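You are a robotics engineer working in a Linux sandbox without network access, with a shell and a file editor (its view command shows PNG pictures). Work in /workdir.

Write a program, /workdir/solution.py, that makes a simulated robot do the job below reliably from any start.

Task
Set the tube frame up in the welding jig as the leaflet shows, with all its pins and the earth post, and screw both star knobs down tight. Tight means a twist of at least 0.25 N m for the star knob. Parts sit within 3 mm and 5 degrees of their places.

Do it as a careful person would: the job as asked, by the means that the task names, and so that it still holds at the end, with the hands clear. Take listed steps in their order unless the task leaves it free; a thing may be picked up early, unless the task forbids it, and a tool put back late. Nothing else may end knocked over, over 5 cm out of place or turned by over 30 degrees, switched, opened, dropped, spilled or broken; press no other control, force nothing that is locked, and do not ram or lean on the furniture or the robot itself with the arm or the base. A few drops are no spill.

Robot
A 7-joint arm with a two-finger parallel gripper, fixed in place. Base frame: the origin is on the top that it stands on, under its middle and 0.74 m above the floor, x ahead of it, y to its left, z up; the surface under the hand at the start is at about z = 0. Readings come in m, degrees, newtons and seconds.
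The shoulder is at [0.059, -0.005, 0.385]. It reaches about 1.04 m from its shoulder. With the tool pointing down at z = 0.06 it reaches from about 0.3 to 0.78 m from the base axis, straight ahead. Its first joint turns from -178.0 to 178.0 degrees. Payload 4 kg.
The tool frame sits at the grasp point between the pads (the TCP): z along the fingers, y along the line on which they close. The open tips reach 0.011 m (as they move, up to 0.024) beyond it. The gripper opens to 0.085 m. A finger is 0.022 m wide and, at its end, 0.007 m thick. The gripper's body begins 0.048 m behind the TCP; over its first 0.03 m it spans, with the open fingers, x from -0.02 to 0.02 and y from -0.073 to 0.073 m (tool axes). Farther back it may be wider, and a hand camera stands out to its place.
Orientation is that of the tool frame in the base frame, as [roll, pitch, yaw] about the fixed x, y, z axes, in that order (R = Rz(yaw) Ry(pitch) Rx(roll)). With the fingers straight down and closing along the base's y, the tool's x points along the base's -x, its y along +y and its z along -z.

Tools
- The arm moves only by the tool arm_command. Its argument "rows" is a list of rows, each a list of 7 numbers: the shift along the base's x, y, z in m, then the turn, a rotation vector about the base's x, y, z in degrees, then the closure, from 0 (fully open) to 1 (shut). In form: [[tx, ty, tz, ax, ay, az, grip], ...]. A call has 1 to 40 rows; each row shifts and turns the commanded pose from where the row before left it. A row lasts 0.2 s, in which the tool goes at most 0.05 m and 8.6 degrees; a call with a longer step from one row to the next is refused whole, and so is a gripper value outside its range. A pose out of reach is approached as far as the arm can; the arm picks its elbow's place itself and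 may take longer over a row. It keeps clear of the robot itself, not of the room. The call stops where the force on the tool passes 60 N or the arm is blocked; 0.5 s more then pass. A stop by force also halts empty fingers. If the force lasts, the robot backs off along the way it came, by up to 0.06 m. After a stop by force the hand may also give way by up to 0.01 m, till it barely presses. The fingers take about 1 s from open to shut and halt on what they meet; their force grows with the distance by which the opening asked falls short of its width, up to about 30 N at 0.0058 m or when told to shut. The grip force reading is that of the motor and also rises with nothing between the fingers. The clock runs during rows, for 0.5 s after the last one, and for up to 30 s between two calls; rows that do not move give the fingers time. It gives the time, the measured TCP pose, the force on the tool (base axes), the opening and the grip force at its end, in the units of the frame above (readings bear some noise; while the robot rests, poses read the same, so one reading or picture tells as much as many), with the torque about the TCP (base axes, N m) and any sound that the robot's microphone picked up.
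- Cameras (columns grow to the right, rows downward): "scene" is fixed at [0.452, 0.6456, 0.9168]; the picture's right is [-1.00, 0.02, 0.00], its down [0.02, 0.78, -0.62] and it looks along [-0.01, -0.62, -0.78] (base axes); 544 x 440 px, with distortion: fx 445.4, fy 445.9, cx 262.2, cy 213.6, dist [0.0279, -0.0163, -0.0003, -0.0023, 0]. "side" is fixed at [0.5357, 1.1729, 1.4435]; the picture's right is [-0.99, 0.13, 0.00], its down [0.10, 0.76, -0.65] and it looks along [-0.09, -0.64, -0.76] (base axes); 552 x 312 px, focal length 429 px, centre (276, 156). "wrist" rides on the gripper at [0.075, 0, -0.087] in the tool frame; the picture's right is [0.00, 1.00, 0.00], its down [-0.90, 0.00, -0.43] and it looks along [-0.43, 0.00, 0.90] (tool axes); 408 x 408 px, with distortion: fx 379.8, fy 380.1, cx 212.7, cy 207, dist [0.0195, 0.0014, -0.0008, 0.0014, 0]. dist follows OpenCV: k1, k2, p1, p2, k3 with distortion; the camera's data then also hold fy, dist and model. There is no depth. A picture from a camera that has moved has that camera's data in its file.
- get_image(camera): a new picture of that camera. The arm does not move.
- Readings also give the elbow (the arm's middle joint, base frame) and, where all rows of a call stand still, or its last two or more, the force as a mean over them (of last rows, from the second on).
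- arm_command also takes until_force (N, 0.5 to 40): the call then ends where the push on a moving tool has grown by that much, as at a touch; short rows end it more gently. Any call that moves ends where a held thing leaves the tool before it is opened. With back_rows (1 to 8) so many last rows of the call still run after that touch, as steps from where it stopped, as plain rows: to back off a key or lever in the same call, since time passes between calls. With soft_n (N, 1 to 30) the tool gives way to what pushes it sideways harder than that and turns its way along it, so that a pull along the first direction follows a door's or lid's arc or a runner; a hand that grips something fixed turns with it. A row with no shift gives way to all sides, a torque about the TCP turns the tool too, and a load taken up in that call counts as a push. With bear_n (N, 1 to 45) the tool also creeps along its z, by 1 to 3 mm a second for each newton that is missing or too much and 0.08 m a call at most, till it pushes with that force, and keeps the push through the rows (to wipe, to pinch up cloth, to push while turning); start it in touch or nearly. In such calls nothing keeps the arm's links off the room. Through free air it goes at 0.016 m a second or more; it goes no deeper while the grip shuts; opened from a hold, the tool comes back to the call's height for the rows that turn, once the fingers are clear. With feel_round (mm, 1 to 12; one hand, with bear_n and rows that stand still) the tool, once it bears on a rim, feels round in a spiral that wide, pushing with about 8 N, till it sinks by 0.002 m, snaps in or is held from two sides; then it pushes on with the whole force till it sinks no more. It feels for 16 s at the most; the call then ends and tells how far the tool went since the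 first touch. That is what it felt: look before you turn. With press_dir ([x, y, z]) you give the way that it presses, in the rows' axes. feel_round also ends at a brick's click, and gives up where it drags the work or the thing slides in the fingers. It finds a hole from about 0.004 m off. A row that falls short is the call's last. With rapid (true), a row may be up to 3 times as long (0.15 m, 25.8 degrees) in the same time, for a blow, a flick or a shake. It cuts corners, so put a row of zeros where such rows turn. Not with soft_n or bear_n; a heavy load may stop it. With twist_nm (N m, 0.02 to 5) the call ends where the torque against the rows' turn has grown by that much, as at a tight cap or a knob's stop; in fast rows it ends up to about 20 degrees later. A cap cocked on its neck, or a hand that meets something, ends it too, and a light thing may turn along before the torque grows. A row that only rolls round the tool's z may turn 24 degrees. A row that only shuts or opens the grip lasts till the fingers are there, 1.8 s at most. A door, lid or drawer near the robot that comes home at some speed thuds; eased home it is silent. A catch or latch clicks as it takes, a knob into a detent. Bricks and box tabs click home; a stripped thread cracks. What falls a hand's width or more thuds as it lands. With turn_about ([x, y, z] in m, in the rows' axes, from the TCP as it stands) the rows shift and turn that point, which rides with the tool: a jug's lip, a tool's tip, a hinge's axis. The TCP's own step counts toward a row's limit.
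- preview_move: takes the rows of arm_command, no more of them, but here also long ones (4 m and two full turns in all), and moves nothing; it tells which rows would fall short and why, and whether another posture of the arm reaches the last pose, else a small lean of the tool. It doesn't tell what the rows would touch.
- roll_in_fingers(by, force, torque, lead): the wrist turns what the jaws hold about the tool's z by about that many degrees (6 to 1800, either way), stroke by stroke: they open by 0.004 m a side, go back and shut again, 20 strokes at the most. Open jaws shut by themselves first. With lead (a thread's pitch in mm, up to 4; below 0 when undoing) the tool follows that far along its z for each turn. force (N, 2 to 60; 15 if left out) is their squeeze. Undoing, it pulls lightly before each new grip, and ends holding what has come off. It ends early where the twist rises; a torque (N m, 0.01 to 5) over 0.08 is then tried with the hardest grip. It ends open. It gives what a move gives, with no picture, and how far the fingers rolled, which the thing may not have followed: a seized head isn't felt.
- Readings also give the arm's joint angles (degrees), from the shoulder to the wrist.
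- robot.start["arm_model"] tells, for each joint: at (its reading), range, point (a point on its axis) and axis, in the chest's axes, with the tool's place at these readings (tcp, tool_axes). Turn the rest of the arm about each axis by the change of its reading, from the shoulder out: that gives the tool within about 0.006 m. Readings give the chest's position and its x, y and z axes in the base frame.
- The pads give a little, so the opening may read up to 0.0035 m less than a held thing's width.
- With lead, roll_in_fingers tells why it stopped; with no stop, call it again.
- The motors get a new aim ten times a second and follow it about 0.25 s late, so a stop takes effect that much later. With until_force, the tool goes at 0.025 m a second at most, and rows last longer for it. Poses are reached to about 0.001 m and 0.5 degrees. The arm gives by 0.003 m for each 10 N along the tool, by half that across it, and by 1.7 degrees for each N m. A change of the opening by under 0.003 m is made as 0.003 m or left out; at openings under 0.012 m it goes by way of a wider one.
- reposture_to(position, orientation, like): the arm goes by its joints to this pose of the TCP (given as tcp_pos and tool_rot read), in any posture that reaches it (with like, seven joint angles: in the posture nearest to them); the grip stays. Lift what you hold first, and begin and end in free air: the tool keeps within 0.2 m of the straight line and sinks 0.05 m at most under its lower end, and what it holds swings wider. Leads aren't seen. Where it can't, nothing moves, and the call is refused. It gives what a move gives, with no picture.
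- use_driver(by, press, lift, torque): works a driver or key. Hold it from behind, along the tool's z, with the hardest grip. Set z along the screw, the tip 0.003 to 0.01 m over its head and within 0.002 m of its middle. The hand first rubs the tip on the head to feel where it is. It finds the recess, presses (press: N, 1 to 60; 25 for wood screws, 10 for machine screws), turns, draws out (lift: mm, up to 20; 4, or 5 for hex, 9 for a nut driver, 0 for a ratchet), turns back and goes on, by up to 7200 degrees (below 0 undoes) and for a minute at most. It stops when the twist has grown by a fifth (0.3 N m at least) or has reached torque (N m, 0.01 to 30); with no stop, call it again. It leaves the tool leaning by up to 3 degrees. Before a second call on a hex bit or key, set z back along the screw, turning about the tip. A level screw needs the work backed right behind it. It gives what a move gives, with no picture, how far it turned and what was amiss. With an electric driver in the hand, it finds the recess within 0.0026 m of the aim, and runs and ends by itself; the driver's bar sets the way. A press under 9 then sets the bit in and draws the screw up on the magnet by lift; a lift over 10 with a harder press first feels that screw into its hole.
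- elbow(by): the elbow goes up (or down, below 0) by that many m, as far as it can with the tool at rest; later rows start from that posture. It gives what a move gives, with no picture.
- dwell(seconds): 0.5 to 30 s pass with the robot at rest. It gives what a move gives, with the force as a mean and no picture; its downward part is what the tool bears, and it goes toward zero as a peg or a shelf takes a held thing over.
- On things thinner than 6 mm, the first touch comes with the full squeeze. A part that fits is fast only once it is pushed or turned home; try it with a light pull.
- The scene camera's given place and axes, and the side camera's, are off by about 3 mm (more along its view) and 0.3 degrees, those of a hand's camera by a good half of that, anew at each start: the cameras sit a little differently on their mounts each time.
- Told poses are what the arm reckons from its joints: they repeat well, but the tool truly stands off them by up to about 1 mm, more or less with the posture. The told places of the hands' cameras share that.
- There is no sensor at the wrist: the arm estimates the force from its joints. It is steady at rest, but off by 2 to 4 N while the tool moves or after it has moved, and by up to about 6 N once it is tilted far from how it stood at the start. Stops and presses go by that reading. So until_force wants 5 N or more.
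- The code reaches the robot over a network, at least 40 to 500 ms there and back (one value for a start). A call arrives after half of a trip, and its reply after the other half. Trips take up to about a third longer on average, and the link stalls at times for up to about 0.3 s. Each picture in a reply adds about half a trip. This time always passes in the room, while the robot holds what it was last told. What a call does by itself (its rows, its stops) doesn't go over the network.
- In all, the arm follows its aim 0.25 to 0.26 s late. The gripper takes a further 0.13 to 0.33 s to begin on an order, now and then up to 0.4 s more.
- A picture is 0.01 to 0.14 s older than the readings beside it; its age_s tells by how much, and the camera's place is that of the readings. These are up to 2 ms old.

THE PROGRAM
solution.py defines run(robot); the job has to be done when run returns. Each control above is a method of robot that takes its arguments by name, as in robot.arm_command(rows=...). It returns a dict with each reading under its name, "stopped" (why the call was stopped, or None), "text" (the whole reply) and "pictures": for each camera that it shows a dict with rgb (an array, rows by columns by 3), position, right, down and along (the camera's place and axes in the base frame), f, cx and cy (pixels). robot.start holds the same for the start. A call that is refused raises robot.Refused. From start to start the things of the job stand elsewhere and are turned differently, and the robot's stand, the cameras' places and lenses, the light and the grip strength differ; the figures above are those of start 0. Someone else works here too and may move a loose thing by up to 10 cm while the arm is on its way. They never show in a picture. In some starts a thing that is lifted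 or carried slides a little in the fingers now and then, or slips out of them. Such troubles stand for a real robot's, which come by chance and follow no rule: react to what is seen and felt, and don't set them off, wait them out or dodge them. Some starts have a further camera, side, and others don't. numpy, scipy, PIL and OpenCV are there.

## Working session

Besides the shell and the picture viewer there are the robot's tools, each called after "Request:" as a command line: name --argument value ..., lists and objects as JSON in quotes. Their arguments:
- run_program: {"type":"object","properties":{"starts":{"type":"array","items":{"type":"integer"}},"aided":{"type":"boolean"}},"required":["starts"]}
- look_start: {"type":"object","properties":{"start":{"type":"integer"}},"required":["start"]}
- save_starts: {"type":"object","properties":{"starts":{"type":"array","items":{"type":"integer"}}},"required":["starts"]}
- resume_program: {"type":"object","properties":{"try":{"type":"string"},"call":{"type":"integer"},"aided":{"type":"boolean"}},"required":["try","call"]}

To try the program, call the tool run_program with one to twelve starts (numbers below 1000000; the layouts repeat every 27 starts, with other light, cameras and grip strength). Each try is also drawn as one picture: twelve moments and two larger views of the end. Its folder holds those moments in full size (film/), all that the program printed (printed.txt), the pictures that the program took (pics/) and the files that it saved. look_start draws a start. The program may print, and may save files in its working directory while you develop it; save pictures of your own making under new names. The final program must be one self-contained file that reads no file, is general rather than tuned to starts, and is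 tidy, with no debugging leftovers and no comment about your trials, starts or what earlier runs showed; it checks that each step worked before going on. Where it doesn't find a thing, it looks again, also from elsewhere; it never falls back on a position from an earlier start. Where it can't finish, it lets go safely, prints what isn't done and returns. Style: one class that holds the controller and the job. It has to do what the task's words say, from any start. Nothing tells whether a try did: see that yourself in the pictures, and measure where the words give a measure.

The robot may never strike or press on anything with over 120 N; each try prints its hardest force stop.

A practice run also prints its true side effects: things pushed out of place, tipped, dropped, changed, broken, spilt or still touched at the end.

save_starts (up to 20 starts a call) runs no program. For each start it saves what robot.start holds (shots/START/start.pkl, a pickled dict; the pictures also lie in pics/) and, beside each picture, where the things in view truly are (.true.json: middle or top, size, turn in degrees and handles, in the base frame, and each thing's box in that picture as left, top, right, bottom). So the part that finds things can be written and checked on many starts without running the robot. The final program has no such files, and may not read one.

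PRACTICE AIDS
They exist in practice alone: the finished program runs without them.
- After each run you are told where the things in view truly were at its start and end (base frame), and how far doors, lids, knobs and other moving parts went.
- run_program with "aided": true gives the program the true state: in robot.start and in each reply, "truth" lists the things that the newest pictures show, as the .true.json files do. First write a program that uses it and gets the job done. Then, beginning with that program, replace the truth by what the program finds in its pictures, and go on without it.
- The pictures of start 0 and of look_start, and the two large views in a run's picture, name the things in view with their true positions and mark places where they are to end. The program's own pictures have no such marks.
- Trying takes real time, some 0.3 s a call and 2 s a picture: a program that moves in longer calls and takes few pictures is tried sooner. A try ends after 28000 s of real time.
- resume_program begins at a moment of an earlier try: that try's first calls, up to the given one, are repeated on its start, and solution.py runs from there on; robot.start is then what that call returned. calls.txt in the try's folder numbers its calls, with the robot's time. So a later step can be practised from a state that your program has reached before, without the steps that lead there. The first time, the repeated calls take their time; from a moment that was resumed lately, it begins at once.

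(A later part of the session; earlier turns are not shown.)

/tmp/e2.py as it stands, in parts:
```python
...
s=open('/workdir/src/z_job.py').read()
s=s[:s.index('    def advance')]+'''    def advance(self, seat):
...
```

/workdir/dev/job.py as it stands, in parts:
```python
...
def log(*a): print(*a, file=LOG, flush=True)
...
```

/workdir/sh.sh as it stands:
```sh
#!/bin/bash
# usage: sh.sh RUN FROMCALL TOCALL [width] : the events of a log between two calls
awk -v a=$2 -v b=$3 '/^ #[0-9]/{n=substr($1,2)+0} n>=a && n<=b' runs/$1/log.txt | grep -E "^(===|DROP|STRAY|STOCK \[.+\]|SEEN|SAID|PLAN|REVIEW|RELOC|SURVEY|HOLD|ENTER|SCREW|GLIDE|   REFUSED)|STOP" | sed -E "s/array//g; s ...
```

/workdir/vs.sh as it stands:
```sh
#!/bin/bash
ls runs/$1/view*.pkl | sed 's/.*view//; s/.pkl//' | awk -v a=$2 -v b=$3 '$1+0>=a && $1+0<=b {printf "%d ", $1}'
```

```bash
cd /workdir; cat > ev.sh <<'E'
#!/bin/bash
grep -E "^(===|SAID|DROP)" runs/$1/log.txt | awk '/===/{s=$4; c=$NF; next} {printf "%s@%s %s | ", s, c, $0}' | sed -E 's/SAID [a-z]+: //g; s/the fingers met something on the way down/MET/g; s/the fingers did not get hold of it/MISS/g; s/[0-9@]+ it has slipped/~/g; s/it is no longer where it was/GONE/g; s/it does not lie in its place/NOTIN/g; s/it does not go into its place/NOGO/g; s/DROP ([a-z]+) [a-z]+ /D-\1/g; s/\. */,/g; s/  */ /g; s/\| ~/~/g' | cut -c1-${2:-1500}; echo
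E
chmod +x ev.sh; for s in 28 33 34 38 42 43 44; do echo "--- $s"; ./ev.sh 032_start$s; done; grep -h "DROP" runs/032_start{32,35,37,39,40}/log.txt | awk '{print $3,$NF}' | tr -d ']' | sort -k2 -n | tail -5
```

```text
--- 28
5@135 D-hover[150,2,110,] ~ | 8@199 D-lift[227,45,76,] ~ | 9@254 D-hover[-22,-75,104,] ~ ~ | 10@348 D-hover[125,44,74,] ~ ~ | 9@415 NOGO | 9@453 NOGO | 9@491 NOGO | 9@529 NOGO | 9@567 NOGO | 9@567 SAID Giving up: the long did not get to its place,| 9@567 SAID Not done: long at [ 0,-75,] mm is not in place; short at [-125,0,] mm is not in place; cross at [75,0,] mm is not in place; cross at [-75,0,] mm is not in place; bar at [50,0,] mm is not in place; bar at [-50,0,] mm is not in place; knob at [50,0,] mm is not in place; knob at [-50,0,] mm is not in place; post at [150,100,] mm is not in place | 9@567 SAID real 2035 calls 594 | 

--- 33
4@119 D-hover[ 98,2,103,] ~ | 7@217 D-peek[-150,-0,68,] ~ | 8@243 D-mid[242,44,146,] ~ | 10@309 D-hover[125,43,114,] ~ | 9@393 NOGO | 9@431 NOGO | 9@467 NOGO | 9@503 NOGO | 9@539 NOGO | 9@539 SAID Giving up: the long did not get to its place,| 9@539 SAID Not done: long at [ 0,-75,] mm is not in place; short at [-125,0,] mm is not in place; cross at [75,0,] mm is not in place; cross at [-75,0,] mm is not in place; bar at [50,0,] mm is not in place; bar at [-50,0,] mm is not in place; knob at [50,0,] mm is not in place; knob at [-50,0,] mm is not in place; post at [150,100,] mm is not in place | 9@539 SAID real 1981 calls 566 | 

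--- 34
0@38 D-mid[ 67,-45,121,] ~ | 1@118 D-hover[-101,-100,92,] ~ | 2@145 D-lift[-291,206,89,] ~ | 3@189 D-mid[-204,165,105,] ~ | 7@316 no clear way to the place | 7@331 no clear way to the place | 7@331 no clear way to the place | 7@331 no clear way to the place | 7@331 no clear way to the place | 7@331 SAID Giving up: the pin did not get to its place,| 7@331 SAID Not done: pin at [-150,0,] mm is not in place; long at [ 0,75,] mm is not in place; long at [ 0,-75,] mm is not in place; short at [125,0,] mm is not in place; short at [-125,0,] mm is not in place; cross at [75,0,] mm is not in place; cross at [-75,0,] mm is not in place; bar at [50,0,] mm is not in place; bar at [-50,0,] mm is not in place; knob at [50,0,] mm is not in place; knob at [-50,0,] mm is not in place; post at [150,100,] mm is not in place | 7@331 SAID real 1210 calls 334 | 

--- 38
0@34 D-mid[-47,92,171,] ~ | 0@59 no clear way to the place ~ | 1@132 GONE | 6@253 D-mid[-334,141,179,] ~ ~ | 8@383 D-peek[-1,74,72,] ~ | 9@457 D-mid[-276,-238,149,] ~ | 10@498 D-mid[304,33,89,] ~ | 11@540 D-lift[506,-6,77,] ~ | 12@605 D-mid[188,114,103,] ~ | 13@646 D-mid[422,239,196,] ~ | 14@690 D-hover[ 50,0,117,] ~ | 15@727 D-hover[-50,1,111,] ~ | 16@792 D-lift[-537,-159,79,] ~ | 17@904 D-peek[-50,-0,113,] ~ | 18@991 D-hover[151,101,99,] ~ | 18@1002 SAID The frame is set up and clamped,| 18@1002 SAID real 3555 calls 1015 | 

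--- 42
1@57 D-mid[-201,-158,99,] ~ | 2@99 MISS | 2@118 D-peek[101,97,70,] ~ | 4@166 D-hover[98,-2,98,] ~ | 5@191 D-peek[154,0,71,] ~ | 6@218 no clear way to the place | 6@234 no clear way to the place | 6@265 D-hover[-100,0,95,] ~ | 7@295 no clear way to the place | 7@312 no clear way to the place | 7@329 no clear way to the place | 7@346 no clear way to the place | 7@363 no clear way to the place | 7@363 SAID Giving up: the pin did not get to its place,| 7@363 SAID Not done: pin at [-150,0,] mm is not in place; long at [ 0,75,] mm is not in place; long at [ 0,-75,] mm is not in place; short at [125,0,] mm is not in place; short at [-125,0,] mm is not in place; cross at [75,0,] mm is not in place; cross at [-75,0,] mm is not in place; bar at [50,0,] mm is not in place; bar at [-50,0,] mm is not in place; knob at [50,0,] mm is not in place; knob at [-50,0,] mm is not in place; post at [150,100,] mm is not in place | 7@363 SAID real 1653 calls 366 | 

--- 43
2@72 D-lift[-303,-137,89,] ~ | 2@93 MISS ~ ~ | 8@384 D-mid[107,89,94,] ~ ~ ~ | 9@499 D-mid[167,47,97,] ~ | 10@562 D-hover[125,42,103,] ~ ~ | 8@614 NOGO | 8@650 NOGO | 8@686 NOGO ~ | 8@742 NOGO | 8@778 NOGO | 8@814 NOGO | 8@833 SAID CUT | 8@833 SAID real 2569 calls 833 | 

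--- 44
0@36 D-mid[-94,-76,156,] ~ | 1@99 MISS | 8@294 D-mid[ 61,91,121,] ~ | 9@362 D-peek[ -0,-75,73,] ~ | 10@436 D-mid[244,14,100,] ~ | 11@502 D-hover[-125,-42,111,] ~ | 11@529 MISS | 11@668 MISS | 12@687 D-hover[75,28,91,] ~ | 13@756 D-hover[-75,27,88,] ~ | 14@819 D-hover[ 51,-0,101,] ~ | 15@883 D-peek[-50,4,96,] ~ | 16@906 D-hover[ 50,-0,124,] ~ | 17@995 D-mid[-99,-58,138,] ~ | 17@1021 SAID CUT | 17@1021 SAID real 4635 calls 1021 | 

short 170.
bar 191.
cross 201.
pin 219.
post 254.
```

```bash
cd /workdir && ./sh.sh 032_start33 330 432 200; sed -n '/^ #404/,/^ #416/p' runs/032_start33/log.txt | grep -v "^      e" | cut -c1-200;  ./vs.sh 032_start33 330 432
```

```text
SEEN True unfelt short [125. 0.] [ 4.15 -0.35 -0.98] 0.64 
SEEN False unfelt long [ 0. 75.] [ 0.3 -7.17 -0.39] 0.28 
SEEN False unfelt long [ 0. -75.] [ 5.16 0.39 -0.65] 0.54 ASTRAY
STRAY 23.7s [330, 332] long inverted jig[ 2. 61. 31.] roll -2 pitch 1 s0.72 | true off [-14. -8. 18.] tilt 0
STRAY 35.1s [330, 332] [334, 336] long upright jig[-14. 64. 13.] roll 1 pitch -0 s0.75 | true off [-1. 0. 0.] tilt 0
=== ADVANCE seat 8 long [ 0. 75.] call 336
PLAN 0.9s (long, upright, ([282.86, 6.98, 40.1 ]), spot, cost 1.2, tilt, 5, 5, open 43, hand, ([18.24, -0. , 33.93]), 1)
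RELOC 0.1s True long upright [282.37 6.32 40.1 ] yaw 44.5 like 0.73
HOLD [-0.24 0.11 2.74 0. 0.05 0. ] like 0.49
=== ADVANCE seat 8 long [ 0. 75.] call 354
PLAN 0.3s (long, upright, ([387.47, -85.85, 40.98]), spot, cost 0.0, tilt, 0, 0, open 43, hand, ([ 0. , -0. , 31.34]), 1)
RELOC 0.2s True long upright [389.33 -84.39 40.96] yaw -137.2 like 0.73
HOLD [-0.03 -0.09 10.44 0. -0.36 0.02] like 0.50
=== ADVANCE seat 8 long [ 0. 75.] call 373
PLAN 0.0s (long, upright, ([ 155.84, -297.53, 0.09]), seat, cost 0.0, tilt, 0, 0, open 43, hand, ([ 0. , -0. , 31.34]), 1)
RELOC 0.1s True long upright [ 153.11 -296.32 0.09] yaw 153.0 like 0.54
HOLD [ 0. 0.23 0.27 0. -0.21 0.04] like 0.56
ENTER True
SEEN True felt long [ 0. 75.] [-0.55 0.86 0.12] 0.63 
=== ADVANCE seat 9 long [ 0. -75.] call 393
PLAN 1.4s (long, upright, ([345.54, 360.44, 0.09]), seat, cost 1.2, tilt, 5, 5, open 43, hand, ([18.24, -0. , 33.93]), 1)
RELOC 0.1s True long upright [346.36 359.76 0.09] yaw -128.1 like 0.64
HOLD [-0.01 0.02 0.15 0. -0.09 -0.01] like 0.53
 #408 t1180 arm_com {until_force: 20, d: [-2.3, 2.0, -26.9, 0.0, 0.0, 0.0, 1.0]}  F [-0.3 0.8 -3.3] gap 24.9 Tz 0.04 STOP stopped in row 8: the force on the tool changed by as much as was asked; the c
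ENTER False
HOLD [-0.02 -0.07 -0.17 -0. 4.29 -0.01] like 0.53
ENTER False
SAID long: it does not go into its place
=== RECOVER seat 9 long [ 0. -75.] call 415
HOLD [-0.02 0.11 1.81 0. 0.31 0.02] like 0.47
REVIEW 0.8s missing {}
=== ADVANCE seat 9 long [ 0. -75.] call 431
PLAN 0.9s (long, upright, ([345.54, 360.44, 0.09]), seat, cost 1.2, tilt, 5, 5, open 43, hand, ([18.24, -0. , 33.93]), 1)
 #404 t1174 repostu {} -> [293.9  17.5 157.1] [-179.9   -5.  -134.7] F [ 0.   0.1 -3.3] gap 24.9 Tz 0.09 q [  30   26   28  141  -24   21 -116]  
 #405 t1176 arm_com {'d': [0.0, 0.0, -43.0, 0.0, 0.0, 0.0, 1.0]} -> [293.4  18.  114.5] [-179.9   -5.  -134.6] F [ 0.1 -0.7 -3.9] gap 24.9 Tz -0.01   
 #406 image
HOLD [-0.01  0.02  0.15  0.   -0.09 -0.01] like 0.53
JIG [-0.59  0.05  0.12 -0.   -0.   -0.02]
 #407 t1178 arm_com {'d': [1.5, -0.6, -16.0, -0.1, 0.1, 0.0, 1.0]} -> [295.6  17.9  98.8] [-179.9   -5.  -134.7] F [ 0.2 -0.4 -2.5] gap 24.9 Tz 0.13   
 #408 t1180 arm_com {'until_force': 20, 'd': [-2.3, 2.0, -26.9, 0.0, 0.0, 0.0, 1.0]} -> [294.8  17.2  84.2] [-180.    -6.  -134.7] F [-0.3  0.8 -3.3] gap 24.9 Tz 0.04  STOP stopped in row 8: the force
ENTER False
 #409 t1182 arm_com {'d': [0.0, 0.0, 85.0, 0.0, 0.0, 0.0, 1.0]} -> [294.9  16.7 169. ] [-179.9   -6.  -134.8] F [ 1.  -0.2 -4.4] gap 24.9 Tz -0.08   
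 #410 t1184 repostu {} -> [295.   18.1 157.2] [ 179.8   -5.4 -134.7] F [-0.7  0.4 -4. ] gap 24.9 Tz 0.11 q [  30   26   28  141  -23   22 -117]  
 #411 t1185 arm_com {'d': [0.0, 0.0, -43.0, 0.0, 0.0, 0.0, 1.0]} -> [294.   17.7 114.4] [ 179.8   -5.4 -134.8] F [ 1.2 -0.6 -2.8] gap 24.9 Tz 0.04   
 #412 image
HOLD [-0.02 -0.07 -0.17 -0.    4.29 -0.01] like 0.53
JIG [-0.27  0.04  0.3  -0.   -0.    0.02]
 #413 t1187 arm_com {'d': [0.2, -1.7, -16.4, 3.0, -3.0, 0.0, 1.0]} -> [296.2  16.4  98.3] [ 179.8   -1.2 -134.7] F [ 0.8  0.1 -4.1] gap 24.9 Tz 0.10   
 #414 t1189 arm_com {'until_force': 20, 'd': [-1.9, 2.1, -27.1, 0.0, 0.0, 0.0, 1.0]} -> [296.7  15.4  93.3] [ 179.9   -1.5 -134.8] F [ 1.4 -4.8 -4.8] gap 24.9 Tz 0.06   {'out of reach, approached as f
ENTER False
 #415 t1191 arm_com {'d': [0.0, 0.0, 85.0, 0.0, 0.0, 0.0, 1.0]} -> [296.2  16.3 178.1] [ 179.8   -1.3 -134.7] F [-0.1 -0.1 -4.4] gap 24.9 Tz -0.02   
SAID long: it does not go into its place
=== RECOVER seat 9 long [  0. -75.] call 415
 #416 t1198 repostu {} -> [333.3 345.  117.1] [-180.    -1.2   51.3] F [ 1.2 -0.4 -3.1] gap 24.9 Tz -0.03 q [ 51  42  -1 109   1  28  -1]  
330 332 334 336 339 346 352 354 357 365 371 373 376 384 391 393 398 406 412 418 424 426 429 431 
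```

```bash
cd /workdir; ls; wc -l src/*; cat res.sh build.sh
```

```text
__pycache__
brief.py
build.sh
dev
devlib.py
ed.py
ev.sh
geo.py
jig0.py
jigs.json
kn.sh
lib.py
mont.py
off.py
pics
plotall.py
rect.py
res.sh
runs
said.py
sh.sh
shots
solution.py
src
src_0430
start0
t1.py
t10.py
t11.py
t12.py
t13.py
t14.py
t15.py
t16.py
t17.py
t18.py
t19.py
t2.py
t20.py
t21.py
t22.py
t23.py
t24.py
t25.py
t26.py
t27.py
t28.py
t29.py
t3.py
t30.py
t31.py
t32.py
t33.py
t34.py
t35.py
t36.py
t37.py
t38.py
t39.py
t4.py
t40.py
t41.py
t42.py
t43.py
t44.py
t45.py
t46.py
t47.py
t48.py
t49.py
t5.py
t50.py
t6.py
t7.py
t8.py
t9.py
truth.py
v
vs.sh
   222 src/a_head.py
   294 src/b_body.py
    88 src/c_move.py
   239 src/d_view.py
   183 src/e_fit.py
   449 src/f_find.py
   287 src/g_plan.py
   293 src/h_handle.py
    87 src/z_job.py
  2142 total
#!/bin/bash
# usage: res.sh RUN CALL [UPTO [DROPS]] ; or res.sh none 0 [UPTO [DROPS]]
cd /workdir
if [ "$1" = none ]; then R=None; else R="('$1', $2)"; grep "===.* call $2\$" runs/$1/log.txt; fi
sed -i "s/^RESUME = .*/RESUME = $R/; s/^UPTO = .*/UPTO = ${3:-19}/; s/^DROPS = .*/DROPS = ${4:-0}/" dev/job.py
./build.sh job
#!/bin/bash
cd /workdir; cat src/[a-z]_*.py > lib.py
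if [ -n "$1" ]; then cat lib.py dev/$1.py > solution.py; else cat lib.py > solution.py; fi
python3 -m py_compile solution.py
```

```bash
cd /workdir; cat src/z_job.py; cat dev/job.py
```

```text
    # ------------------------------------------------------------------ the job

    def __init__(self, robot):
        self.robot = robot
        self.closure = self.level = 0.0
        self.things, self.known, self.picks = [], {}, {}
        self.dice = np.random.default_rng(0)
        self.held = self.table = self.jig = None
        self.stations, self.references, self.letdowns = [], [], []
        self.seats = self.leaflet_order()
        self.note(robot.start)
        self.mount = self.told_mount = invert(self.tool) @ self.told_camera(robot.start["pictures"]["wrist"])
        self.learn_arm()
        self.calibrated = False
        self.first_view = self.make_view(robot.start["pictures"]["wrist"], True)

    @staticmethod
    def leaflet_order():
        """The parts' places in the jig, in the order of the leaflet."""
        def seat(kind, x, y, z=0.0, yaw=0):
            return Record(kind=kind, pose=pose((x, y, z), yaw), loose=False, turned=0, moves=0, setbacks=[])

        tube, bar = BLOCKS["long"][2], BLOCKS["bar"][2]
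        return ([seat("pin", *hole, -SHANK) for hole in np.vstack([OUTER_PINS, INNER_PINS])]
                + [seat("long", 0, 0.075, yaw=0), seat("long", 0, -0.075, yaw=180),
                   seat("short", 0.125, 0, yaw=-90), seat("short", -0.125, 0, yaw=90),
                   seat("cross", 0.075, 0, yaw=90), seat("cross", -0.075, 0, yaw=90)]
                + [seat("bar", *stud, tube, 90) for stud in STUDS]
                + [seat("knob", *stud, tube + bar) for stud in STUDS]
                + [seat("post", *EARTH_HOLE, -SHANK)])

    def advance(self, seat):
        """Makes one move towards filling a seat."""
        if seat.loose:
            return self.tighten(seat)
        plan = self.plan(seat)
        try:
            if not self.approach(plan):
                return
            if plan.slide is not None:
                return self.drag(plan)
            self.pick(plan)
        except Setback:
            if any(thing is plan.thing for thing in self.things):
                self.letdowns.append(plan.thing)
                self.forget(plan.thing)
            raise
        self.put(plan)
        if plan.seat is not None or plan.thing.astray:
            self.inspect(seat, plan.seat is not None)
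        if plan.seat is not None and not self.filled(seat):
            raise Setback("it does not lie in its place")

    def work(self):
        """Fills the seats in their order, with as many moves and fresh starts as that takes."""
        upset, sought = False, {}
        while seat := next((seat for seat in self.seats if seat.loose or not self.filled(seat)), None):
            last = [setback for setback in seat.setbacks[-5:] if "slipped" not in setback]
            seat.moves += 1
            if seat.moves > 50 or len(last) == 5 and len(set(last)) == 1:
                raise Setback(f"the {seat.kind} did not get to its place")
            try:
                if upset or self.missing(PARTS) not in ({}, sought):
                    self.recover(seat)
                    sought = self.missing(PARTS)
                else:
                    self.advance(seat)
                upset = False
            except Setback as setback:
                print(f"{seat.kind}: {setback}")
                seat.setbacks.append(str(setback))
                upset = True

    def run(self):
        """Does the job, leaves the hand empty and clear, and tells what is not done."""
        try:
            self.survey()
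            self.work()
        except Setback as setback:
            print(f"Giving up: {setback}.")
        for step in (self.free_hand, self.set_down):
            if self.held or step == self.free_hand:
                with contextlib.suppress(Setback):
                    step()
        undone = [f"{seat.kind} at {np.round(seat.pose[:2, 3] / MM)} mm {'is not tight' if seat.loose else 'is not in place'}"
                  for seat in self.seats if seat.loose or not self.filled(seat)]
        print("Not done: " + "; ".join(undone) if undone else "The frame is set up and clamped.")


import os, pickle, time, traceback, glob
RESUME = None
UPTO = 19
DROPS = 2
np.set_printoptions(precision=2, suppress=True, linewidth=220)
T0, CAP = time.time(), 4500
LOG = open('log.txt', 'w')
def log(*a): print(*a, file=LOG, flush=True)
def tw(T): t = twist_of(T); return np.r_[t[:3] * 1000, np.degrees(t[3:])]
KEYS = ['stopped', 'text', 'time_s', 'tcp_pos', 'tool_rot', 'ft_force', 'ft_torque', 'finger_gap', 'gripper_force', 'joint angles', 'elbow', 'chest position', 'chest axes', 'pictures', 'arm_model', 'truth', 'mean force']
class Spy:
    def __init__(s, r): s.r = r; s.start = r.start; s.Refused = r.Refused; s.n = 0
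    def __getattr__(s, name):
        def call(**k):
            try: o = getattr(s.r, name)(**k)
            except s.r.Refused as e: log('   REFUSED', name, str(e)[:150], k.get('like')); raise
            s.n += 1
            if name == 'get_image': log(' #%d image' % s.n); s.truth = o.get('truth'); return o
            a = {x: y for x, y in k.items() if x not in ('rows', 'position', 'orientation', 'like')}
            if 'rows' in k: r = np.array(k['rows']); a['d'] = np.r_[r[:, :3].sum(0) * 1000, r[:, 3:6].sum(0), r[-1, 6]].round(2).tolist()
            log(' #%d t%.0f' % (s.n, o['time_s']), name[:7], a, '->', np.array(o['tcp_pos']) * 1000, np.array(o['tool_rot']), 'F', np.array(o['ft_force']), 'gap %.1f' % (o['finger_gap'] * 1000),
                'Tz %.2f' % o['ft_torque'][2], ('q %s' % np.round(o['joint angles']).astype(int)) if name[0] == 'r' or 'twist_nm' in k else '', 'STOP ' + o['stopped'] if o['stopped'] else '', {x: o[x] for x in o if x not in KEYS and not x.startswith(('joints allow', 'stopped in'))} or '',
                )
            return o
        return call
def wrapm(name, after):
    f = getattr(JigSetter, name, None)
    if f is None: return
    def g(self, *a, **k):
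        pre = self.held.in_hand if self.held else None; t = time.process_time()
        r = f(self, *a, **k); after(self, a, r, pre, time.process_time() - t); return r
    setattr(JigSetter, name, g)
def tilt(T): return round(math.degrees(math.asin(np.clip(T[2, 0], -1, 1))))

def keep(self, a, v, pre, t):
    v.n = self.robot.n; v.run = os.path.basename(os.getcwd())
    w = Record(**{**vars(v), 'rgb': v.rgb.astype(np.uint8), 'slopes': None, 'classes': None, 'held': Record(**vars(self.held)) if self.held else None, 'things': pickle.loads(pickle.dumps(self.things)), 'truth': self.robot.truth})
    pickle.dump(w, open('view%03d.pkl' % self.robot.n, 'wb'))
wrapm('snap', keep)
wrapm('plan', lambda s, a, p, pre, t: log('PLAN %.1fs' % t, ('drag', p.thing.kind, p.slide) if p.slide is not None else (p.thing.kind, p.thing.attitude, p.thing.pose[:3, 3] * 1000, 'seat' if p.seat else 'spot', 'cost %.1f' % p.cost, 'tilt', tilt(p.tool), tilt(p.goal @ invert(p.in_hand)), 'open %.0f' % (p.opening * 1000), 'hand', p.in_hand[:3, 3] * 1000, len(p.lift))))
wrapm('relocate', lambda s, a, r, pre, t: log('RELOC %.1fs' % t, r, a[0].kind, a[0].attitude, a[0].pose[:3, 3] * 1000, 'yaw %.1f like %.2f' % (bearing(a[0].pose[:, 0]), s.likeness(a[0].kind, a[0].pose, [a[1]], s.furniture())[0])))
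wrapm('check_hold', lambda s, a, r, pre, t: log('HOLD', tw(pose((0, 0, -0.017)) @ s.held.in_hand @ invert(pre) @ pose((0, 0, 0.017))), 'like %.2f' % s.likeness(s.held.kind, a[0].tool @ s.held.in_hand, [a[0]], held=True)[0]))
wrapm('jig_in', lambda s, a, r, pre, t: log('JIG', tw(invert(a[0].tool) @ r @ invert(s.jig.pose) @ a[0].tool)))



NAME = {'pin': 'stop pin', 'post': 'earth', 'knob': 'knob', 'long': 'long', 'short': 'short', 'cross': 'cross', 'bar': 'clamp bar'}
def told(s, t):
    if t is None: return None
    c = carry(t.pose, (s.skin(t.kind).min(0) + s.skin(t.kind).max(0)) / 2)
    x = min([x for x in s.robot.truth or [] if NAME[t.kind] in x['name']], key=lambda x: norm(np.array(x['centre']) - c), default=None)
    b = Rotation.from_matrix(s.base_of(t)[:3, :3]).as_euler('xyz', degrees=True)
    return '%s %s jig%s roll %.0f pitch %.0f s%.2f | true off %s tilt %s' % (t.kind, t.attitude, (carry(invert(s.jig.pose), c) * 1000).round(), b[0], b[1], t.score, x and ((c - x['centre']) * 1000).round(), x and x.get('tilt'))
SETTLE = JigSetter.settle
def seenlog(s, a, r, pre, t):
    T = s.things; s.things = [x for x in T if x.seat is not a[0]]
    seated = s.jig_in(a[1][0]) @ a[0].pose; seen = s.settle(a[0].kind, 'upright', seated, a[1]); o = tw(invert(seated) @ seen.pose); s.things = T
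    log('SEEN', bool(s.filled(a[0])), 'felt' if a[2] else 'unfelt', a[0].kind, a[0].pose[:2, 3] * 1000, o[[0, 1, 5]], '%.2f' % seen.score, 'ASTRAY' * any(x.astray for x in s.things))
wrapm('check_seat', seenlog)
wrapm('find_stray', lambda s, a, r, pre, t: log('STRAY %.1fs' % t, [v.n for v in a[1]], [v.n for v in a[2]] if len(a) > 2 else '', told(s, r)))
wrapm('take_stock', lambda s, a, r, pre, t: r and len(r) < 4 and log('STOCK', [told(s, x) for x in r if x.kind in NAME]))
wrapm('glide', lambda s, a, r, pre, t: log('GLIDE', r, np.round(s.reading['joint angles']), np.round(a[1])))
wrapm('screw', lambda s, a, r, pre, t: log('SCREW', a[0].turned))
wrapm('enter', lambda s, a, r, pre, t: log('ENTER', r))
wrapm('review', lambda s, a, r, pre, t: log('REVIEW %.1fs' % t, 'missing', s.missing({**PARTS, 'rack': 1})))
wrapm('survey', lambda s, a, r, pre, t: log('SURVEY', [(t.kind, t.attitude[0], (t.pose[:2, 3] * 1000).round().tolist(), round(float(t.score), 2)) for t in s.things[1:]]))
_print = print
def print(*a, **k):
    if k: _print(*a, **k)
    else:
        log('SAID', *a)
        if a[0].startswith(('real', 'FAILED', 'Giving', 'The frame')): _print(*a)
def aimlog(s, a, r, pre, t):
    log('      e', (s.tool[:3, 3] - a[0][-1][:3, 3]) * 1000, turn_between(a[0][-1], s.tool))
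wrapm('command', aimlog)


class Saver(pickle.Pickler):
    def persistent_id(s, o):
        if isinstance(o, np.ndarray) and o.nbytes > 1e6: return s.big.get(id(o), 'none')
class Loader(pickle.Unpickler):
    def persistent_load(s, p):
        return None if p == 'none' else pickle.load(open('/workdir/runs/%s/view%03d.pkl' % p, 'rb')).rgb.astype(np.float32)
def all_views(j): return [v for v in j.stations + j.references]
def save(j, step, seat):
    with open('st%03d.pkl' % j.robot.n, 'wb') as f:
        p = Saver(f); p.big = {id(v.rgb): (v.run, v.n) for v in all_views(j)}
        p.dump(({k: v for k, v in vars(j).items() if k not in ('robot', 'known', 'picks')}, step, [x is seat for x in j.seats].index(True)))
def load(run, n):
    j = JigSetter.__new__(JigSetter); state, step, i = Loader(open('/workdir/runs/%s/st%03d.pkl' % (run, n), 'rb')).load()
    vars(j).update(state); j.known, j.picks = {}, {}
    for v in all_views(j): v.slopes = v.classes = None
    vars(j).setdefault('letdowns',[])
    for t in j.things: vars(t).setdefault('looks',0)
    for t in j.seats: vars(t).setdefault('turned',0)
    return j, step, i
class Enough(BaseException): pass
def stepwrap(name):
    f = getattr(JigSetter, name)
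    def g(self, seat):
        i = [x is seat for x in self.seats].index(True); save(self, name, seat)
        log('===', name.upper(), 'seat', i, seat.kind, seat.pose[:2, 3] * 1000, 'call', self.robot.n)
        if i >= UPTO or time.time() - T0 > CAP or len(seat.setbacks) > 9: log('SAID', 'CUT'); _print('CUT at seat', i); raise Enough
        return f(self, seat)
    setattr(JigSetter, name, g)
stepwrap('advance'); stepwrap('recover')

PUT = JigSetter.put
def dropping_put(self, plan):
    seat = plan.seat
    if DROPS and seat is not None and not getattr(seat, 'dropped', False):
        seat.dropped = True
        rng = np.random.default_rng([DROPS, int(abs(self.jig.pose[0, 3]) * 1e7), self.robot.n])
        if rng.uniform() < (0.3 if seat.kind == 'pin' and DROPS < 100 else 0.9):
            phase = rng.choice(['mid', 'hover', 'peek', 'lift'], p=[0.45, 0.3, 0.17, 0.08])
            over = shifted(plan.goal @ invert(self.held.in_hand), UP * HOVER)
            if phase == 'mid':
                way = [np.array(self.reading['joint angles'])] + self.route(over)
                u = rng.uniform(0.15, 0.95) * (len(way) - 1); q = way[int(u)] + (way[int(u) + 1] - way[int(u)]) * (u % 1)
                self.travel(self.forward(q)[0][0])
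            elif phase != 'lift':
                self.travel(over)
                self.line(shifted(over, -UP * (HOVER - PEEK) * (1 if phase == 'peek' else rng.uniform())))
            log('DROP', phase, seat.kind, (carry(invert(self.jig.pose), self.tool[:3, 3]) * 1000).round())
            self.held = None; self.set_gap(self.gap + 0.008); self.set_gap(0)
            raise Setback('it has slipped')
    return PUT(self, plan)
JigSetter.put = dropping_put


def run(robot):
    t0 = time.time(); spy = Spy(robot)
    try:
        if RESUME:
            j, step, i = load(*RESUME); j.robot = spy; spy.n = RESUME[1]; spy.truth = None
            for seat in j.seats: seat.moves = min(seat.moves, 2); seat.setbacks = seat.setbacks[-1:]
            j.survey = (lambda: j.recover(j.seats[i])) if step == 'recover' else (lambda: None)
        else:
            j = JigSetter(spy)
        j.run()
        save(j, 'end', j.seats[-1])
    except Enough:
        pass
    except Exception:
        log(traceback.format_exc()); print('FAILED', traceback.format_exc().splitlines()[-1])
    print('real', round(time.time() - t0), 'calls', spy.n)
```

```bash
cd /workdir; cat src/a_head.py
```

```text
"""Sets a tube frame up in a welding jig: pins, tubes, clamp bars, star knobs, earth post.

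Lengths are in metres and angles in degrees. A pose is a 4 x 4 matrix in the base frame.
A part's own frame has its origin in the middle of its foot, z up and x along its length.
A solid is a convex body, given as rows of planes (nx, ny, nz, d) with n . p + d <= 0 inside.
"""
import contextlib
import itertools
import math
from types import SimpleNamespace as Record

import cv2
import numpy as np
from scipy.linalg import block_diag
from scipy.sparse.csgraph import dijkstra
from scipy.spatial.transform import Rotation

MM = 0.001
UP = np.array([0.0, 0.0, 1.0])

# The jig, in its own frame: the origin is the middle of its top, the red ring is at +x, +y.
JIG_SIZE = np.array([350, 250, 40]) * MM
OUTER_PINS = np.array([(100, -100), (-100, -100), (100, 100), (-100, 100)]) * MM
INNER_PINS = np.array([(100, 0), (150, 0), (-100, 0), (-150, 0)]) * MM
EARTH_HOLE = np.array([150, 100]) * MM
HOLES = np.array([(x, y) for x in range(-150, 151, 50) for y in range(-100, 101, 50)
                  if (abs(x), y) != (50, 0)]) * MM
STUDS = np.array([(50, 0), (-50, 0)]) * MM
SHANK, THREAD, PITCH = 18 * MM, 9 * MM, 1.5 * MM
HOLE_RADIUS, RING_RADII = 8 * MM, (10 * MM, 17 * MM)
LOBES, BORE_RADIUS = 7, 5.1 * MM
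STAR_RADIUS, STAR_DEPTH, STAR_STAND = 19.2 * MM, 2.6 * MM, 18 * MM

# Round parts as (radius, height) along their outline; long parts as (length, width, height).
PROFILES = {
    "pin": np.array([(6.3, 0), (7.8, 1.5), (7.8, 18), (12, 18), (12, 32.5), (9, 39)]) * MM,
    "post": np.array([(6.3, 0), (7.8, 1.5), (7.8, 18), (12, 18), (12, 26), (8, 26), (8, 55),
                      (10, 55), (10, 59), (8, 61)]) * MM,
    "knob": np.array([(10.5, 0), (10.5, 12), (19.2, 12), (19.2, 25.5)]) * MM,
    "stud": np.array([(12, 0), (12, 18), (9, 22), (5, 22), (5, 47)]) * MM,
}
BLOCKS = {
    "long": np.array([274, 25, 25]) * MM,
    "short": np.array([174, 25, 25]) * MM,
    "cross": np.array([124, 25, 25]) * MM,
    "bar": np.array([170, 28, 12]) * MM,
    "rack": np.array([244, 100, 24]) * MM,
}
RACK_HOLES = np.array([(x, y) for x in range(-100, 101, 50) for y in (-27.5, 27.5)]) * MM
MITRED, SHANKED = ("long", "short"), ("pin", "post")
TUBES, TUBE_CORNER, TUBE_WALL = ("long", "short", "cross"), 1.7 * MM, 2 * MM
FURNITURE = ("jig", "leaflet")
PARTS = {"bar": 2, "post": 1, "long": 2, "short": 2, "cross": 2, "knob": 2, "pin": 8}

# The leaflet's easel from the side as (back, up), starting at its front edge, and its width.
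EASEL = np.array([(0, 0), (190, 0), (190, 4), (156, 262), (151, 263), (0, 4)]) * MM
EASEL_WIDTH = 420 * MM

# The ways a thing rests: a round one's pitch or a long one's roll, then the height, half length
# and half width of what shows of it from above.
ATTITUDES = {
    "long": {"upright": (0, 25, 137, 12.5), "lying": (-90, 25, 137, 12.5), "inverted": (90, 25, 137, 12.5)},
    "short": {"upright": (0, 25, 87, 12.5), "lying": (-90, 25, 87, 12.5), "inverted": (90, 25, 87, 12.5)},
    "cross": {"upright": (0, 25, 62, 12.5)},
    "bar": {"upright": (0, 12, 85, 14), "lying": (90, 28, 85, 6)},
    "rack": {"upright": (0, 24, 122, 50)},
    "pin": {"upright": (0, 37, 10, 10), "lying": (90, 17, 19, 9), "inverted": (180, 21, 11, 11)},
    "post": {"upright": (0, 59, 10, 10), "lying": (90, 17, 30, 9), "inverted": (180, 59, 10, 10)},
    "knob": {"upright": (0, 25, 18, 18), "lying": (-90, 27, 11, 17), "inverted": (180, 16, 18, 18),
             "leaning": (-58, 25, 16, 18)},
}
TOPPLED = ("lying", "leaning")
NEUTRAL, BLUE, COPPER, FOREIGN = range(4)
COLOURS = {"bar": BLUE, "post": COPPER, "rack": FOREIGN}

# Where the fingers go on a resting part: the width between them, the places along the part,
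# and how high their lowest corner stays over the surface, the liked values first.
GRIPS = {
    ("pin", "upright"): (24, (0,), (20,)),
    ("pin", "lying"): (24, (10, 6, 13), (2,)),
    ("pin", "inverted"): (24, (0,), (7, 11)),
    ("post", "upright"): (24, (0,), (20,)),
    ("post", "lying"): (24, (-8, -3), (2,)),
    ("post", "inverted"): (24, (0,), (30,)),
    ("knob", "upright"): (37, (0,), (11,)),
    ("knob", "lying"): (37, (-6,), (6,)),
    ("knob", "leaning"): (37, (-5,), (6,)),
    ("knob", "inverted"): (37, (0,), (2,)),
    ("long", "upright"): (25, (0, 20, -20, 40, -40), (7, 13, 18)),
    ("short", "upright"): (25, (28, -28, 0, 42, -42), (7, 13, 18)),
    ("cross", "upright"): (25, (28, -28, 0, 42, -42), (7, 13, 18)),
    ("bar", "upright"): (28, (0, 22, -22, 42, -42), (2.5, 5)),
    ("bar", "lying"): (12, (0, 22, -22), (18,)),
    **{(kind, attitude): (25, (0, 20, -20), (18,)) for kind in MITRED for attitude in ("lying", "inverted")},
}
TIPPING = 56
TILTS = (0, 5, -5, 10, -10, 17, -17, 24, -24, 31, -31, 38, -38, 45, -45, 52, -52, 59)
HOVER, PEEK = 85 * MM, 42 * MM

# A part's way into its seat, as offsets (along, outward, up, pitch) from it. A long tube is pushed
# against its pins, a short one comes in from outside the mitres, a cross tube dips one end first.
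ENTRIES = {
    "pin": [(0, 0, 22, 0), (0, 0, -1, 0)],
    "post": [(0, 0, 22, 0), (0, 0, -1, 0)],
    "long": [(0, -1.5, 26, 0), (0, -1.5, 1.5, 0), (0, 1.4, 1.5, 0), (0, 1.4, -1, 0)],
    "short": [(0, 2.3, 30, 0), (0, 2.3, 21, 0), (0, 0.2, 18.5, 0), (0, 0.2, -1, 0)],
    "cross": [(-1.2, 0, 32, 2.5), (-1.2, 0, 25, 2.5), (1.2, 0, 25, 2.5), (1, 0, 19, 0), (0, 0, -1, 0)],
    "bar": [(0, 0, 26, 0), (0, 0, -1, 0)],
    "knob": [(0, 0, 15, 0), (0, 0, 5, 0)],
}

# The twist in N m that a knob has to withstand, and the degrees that the wrist gives for each N m.
TIGHTENING, WRIST_GIVE = 0.4, 1.7
FULL_GAP, KNOB_GAP = 0.0852, 0.047
PLANES = 14


def pose(place=(0, 0, 0), yaw=0.0, pitch=0.0, roll=0.0):
    """The pose at a place, turned by Rz(yaw) Ry(pitch) Rx(roll)."""
    out = np.eye(4)
    out[:3, :3] = Rotation.from_euler("xyz", [roll, pitch, yaw], degrees=True).as_matrix()
    out[:len(place), 3] = place
    return out


def shifted(frame, shift):
    out = frame.copy()
    out[:3, 3] += shift
    return out


def stepped(frame, shift, turn):
    """A pose after a shift and a turn, given as a rotation vector about the base's axes."""
    out = shifted(frame, shift)
    out[:3, :3] = Rotation.from_rotvec(turn, degrees=True).as_matrix() @ frame[:3, :3]
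    return out


def carry(frame, points):
    """Points given in a frame, in that frame's parent."""
    return np.asarray(points) @ frame[:3, :3].T + frame[:3, 3]


def placed(frames, points):
    """The same points in each of several frames, as frames x points x 3."""
    return np.asarray(points) @ frames[:, :3, :3].transpose(0, 2, 1) + frames[:, None, :3, 3]


def invert(frame):
    out = np.eye(4)
    out[:3, :3] = frame[:3, :3].T
    out[:3, 3] = -frame[:3, :3].T @ frame[:3, 3]
    return out


def twisted(twists):
    """The pose, or poses, of a shift and a rotation vector in radians."""
    rows = np.reshape(twists, (-1, 6))
    out = np.tile(np.eye(4), (len(rows), 1, 1))
    out[:, :3, :3], out[:, :3, 3] = Rotation.from_rotvec(rows[:, 3:]).as_matrix(), rows[:, :3]
    return out.reshape(*np.shape(twists)[:-1], 4, 4)


def twist_of(frame):
    return np.r_[frame[:3, 3], Rotation.from_matrix(frame[:3, :3]).as_rotvec()]


def adjoint(frame):
    """The matrix that takes a small twist from a frame to that frame's parent."""
    turn = frame[:3, :3]
    return np.block([[turn, np.cross(frame[:3, 3], turn.T).T], [np.zeros((3, 3)), turn]])


def leeway(x, y, z, roll, pitch, yaw, frame=np.eye(4)):
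    """The weight matrix for a twist that may be so many mm and degrees along a frame's axes."""
    spread = np.r_[np.array([x, y, z]) * MM, np.radians([roll, pitch, yaw])] + 1e-6
    scaled = adjoint(invert(frame)) / spread[:, None]
    return scaled.T @ scaled


def turn_between(a, b):
    """The rotation vector about the base's axes that turns pose a into pose b."""
    return Rotation.from_matrix(b[:3, :3] @ a[:3, :3].T).as_rotvec(degrees=True)


def bearing(vector):
    return math.degrees(math.atan2(vector[1], vector[0]))


def heading(angle):
    return np.array([math.cos(math.radians(angle)), math.sin(math.radians(angle)), 0.0])


def wrap(angle):
    return (angle + 180) % 360 - 180


def norm(vectors):
    return np.linalg.norm(vectors, axis=-1)


def unit(vectors):
    return vectors / np.maximum(norm(vectors), 1e-12)[..., None]


def ramp(values, zero, one):
    return ((values - zero) / (one - zero)).clip(0, 1)


def new_thing(kind, frame, attitude="upright", doubt=0.0, score=0.0):
    """What is known of a thing: how it rests, how far that may be off, and its seat once it has one."""
    return Record(kind=kind, pose=frame, attitude=attitude, doubt=doubt, score=score, racked=False, astray=False,
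                  seat=None, looks=0)


class Setback(Exception):
    """A step did not work; the message says why."""


class JigSetter:
    """The controller and the job."""
```

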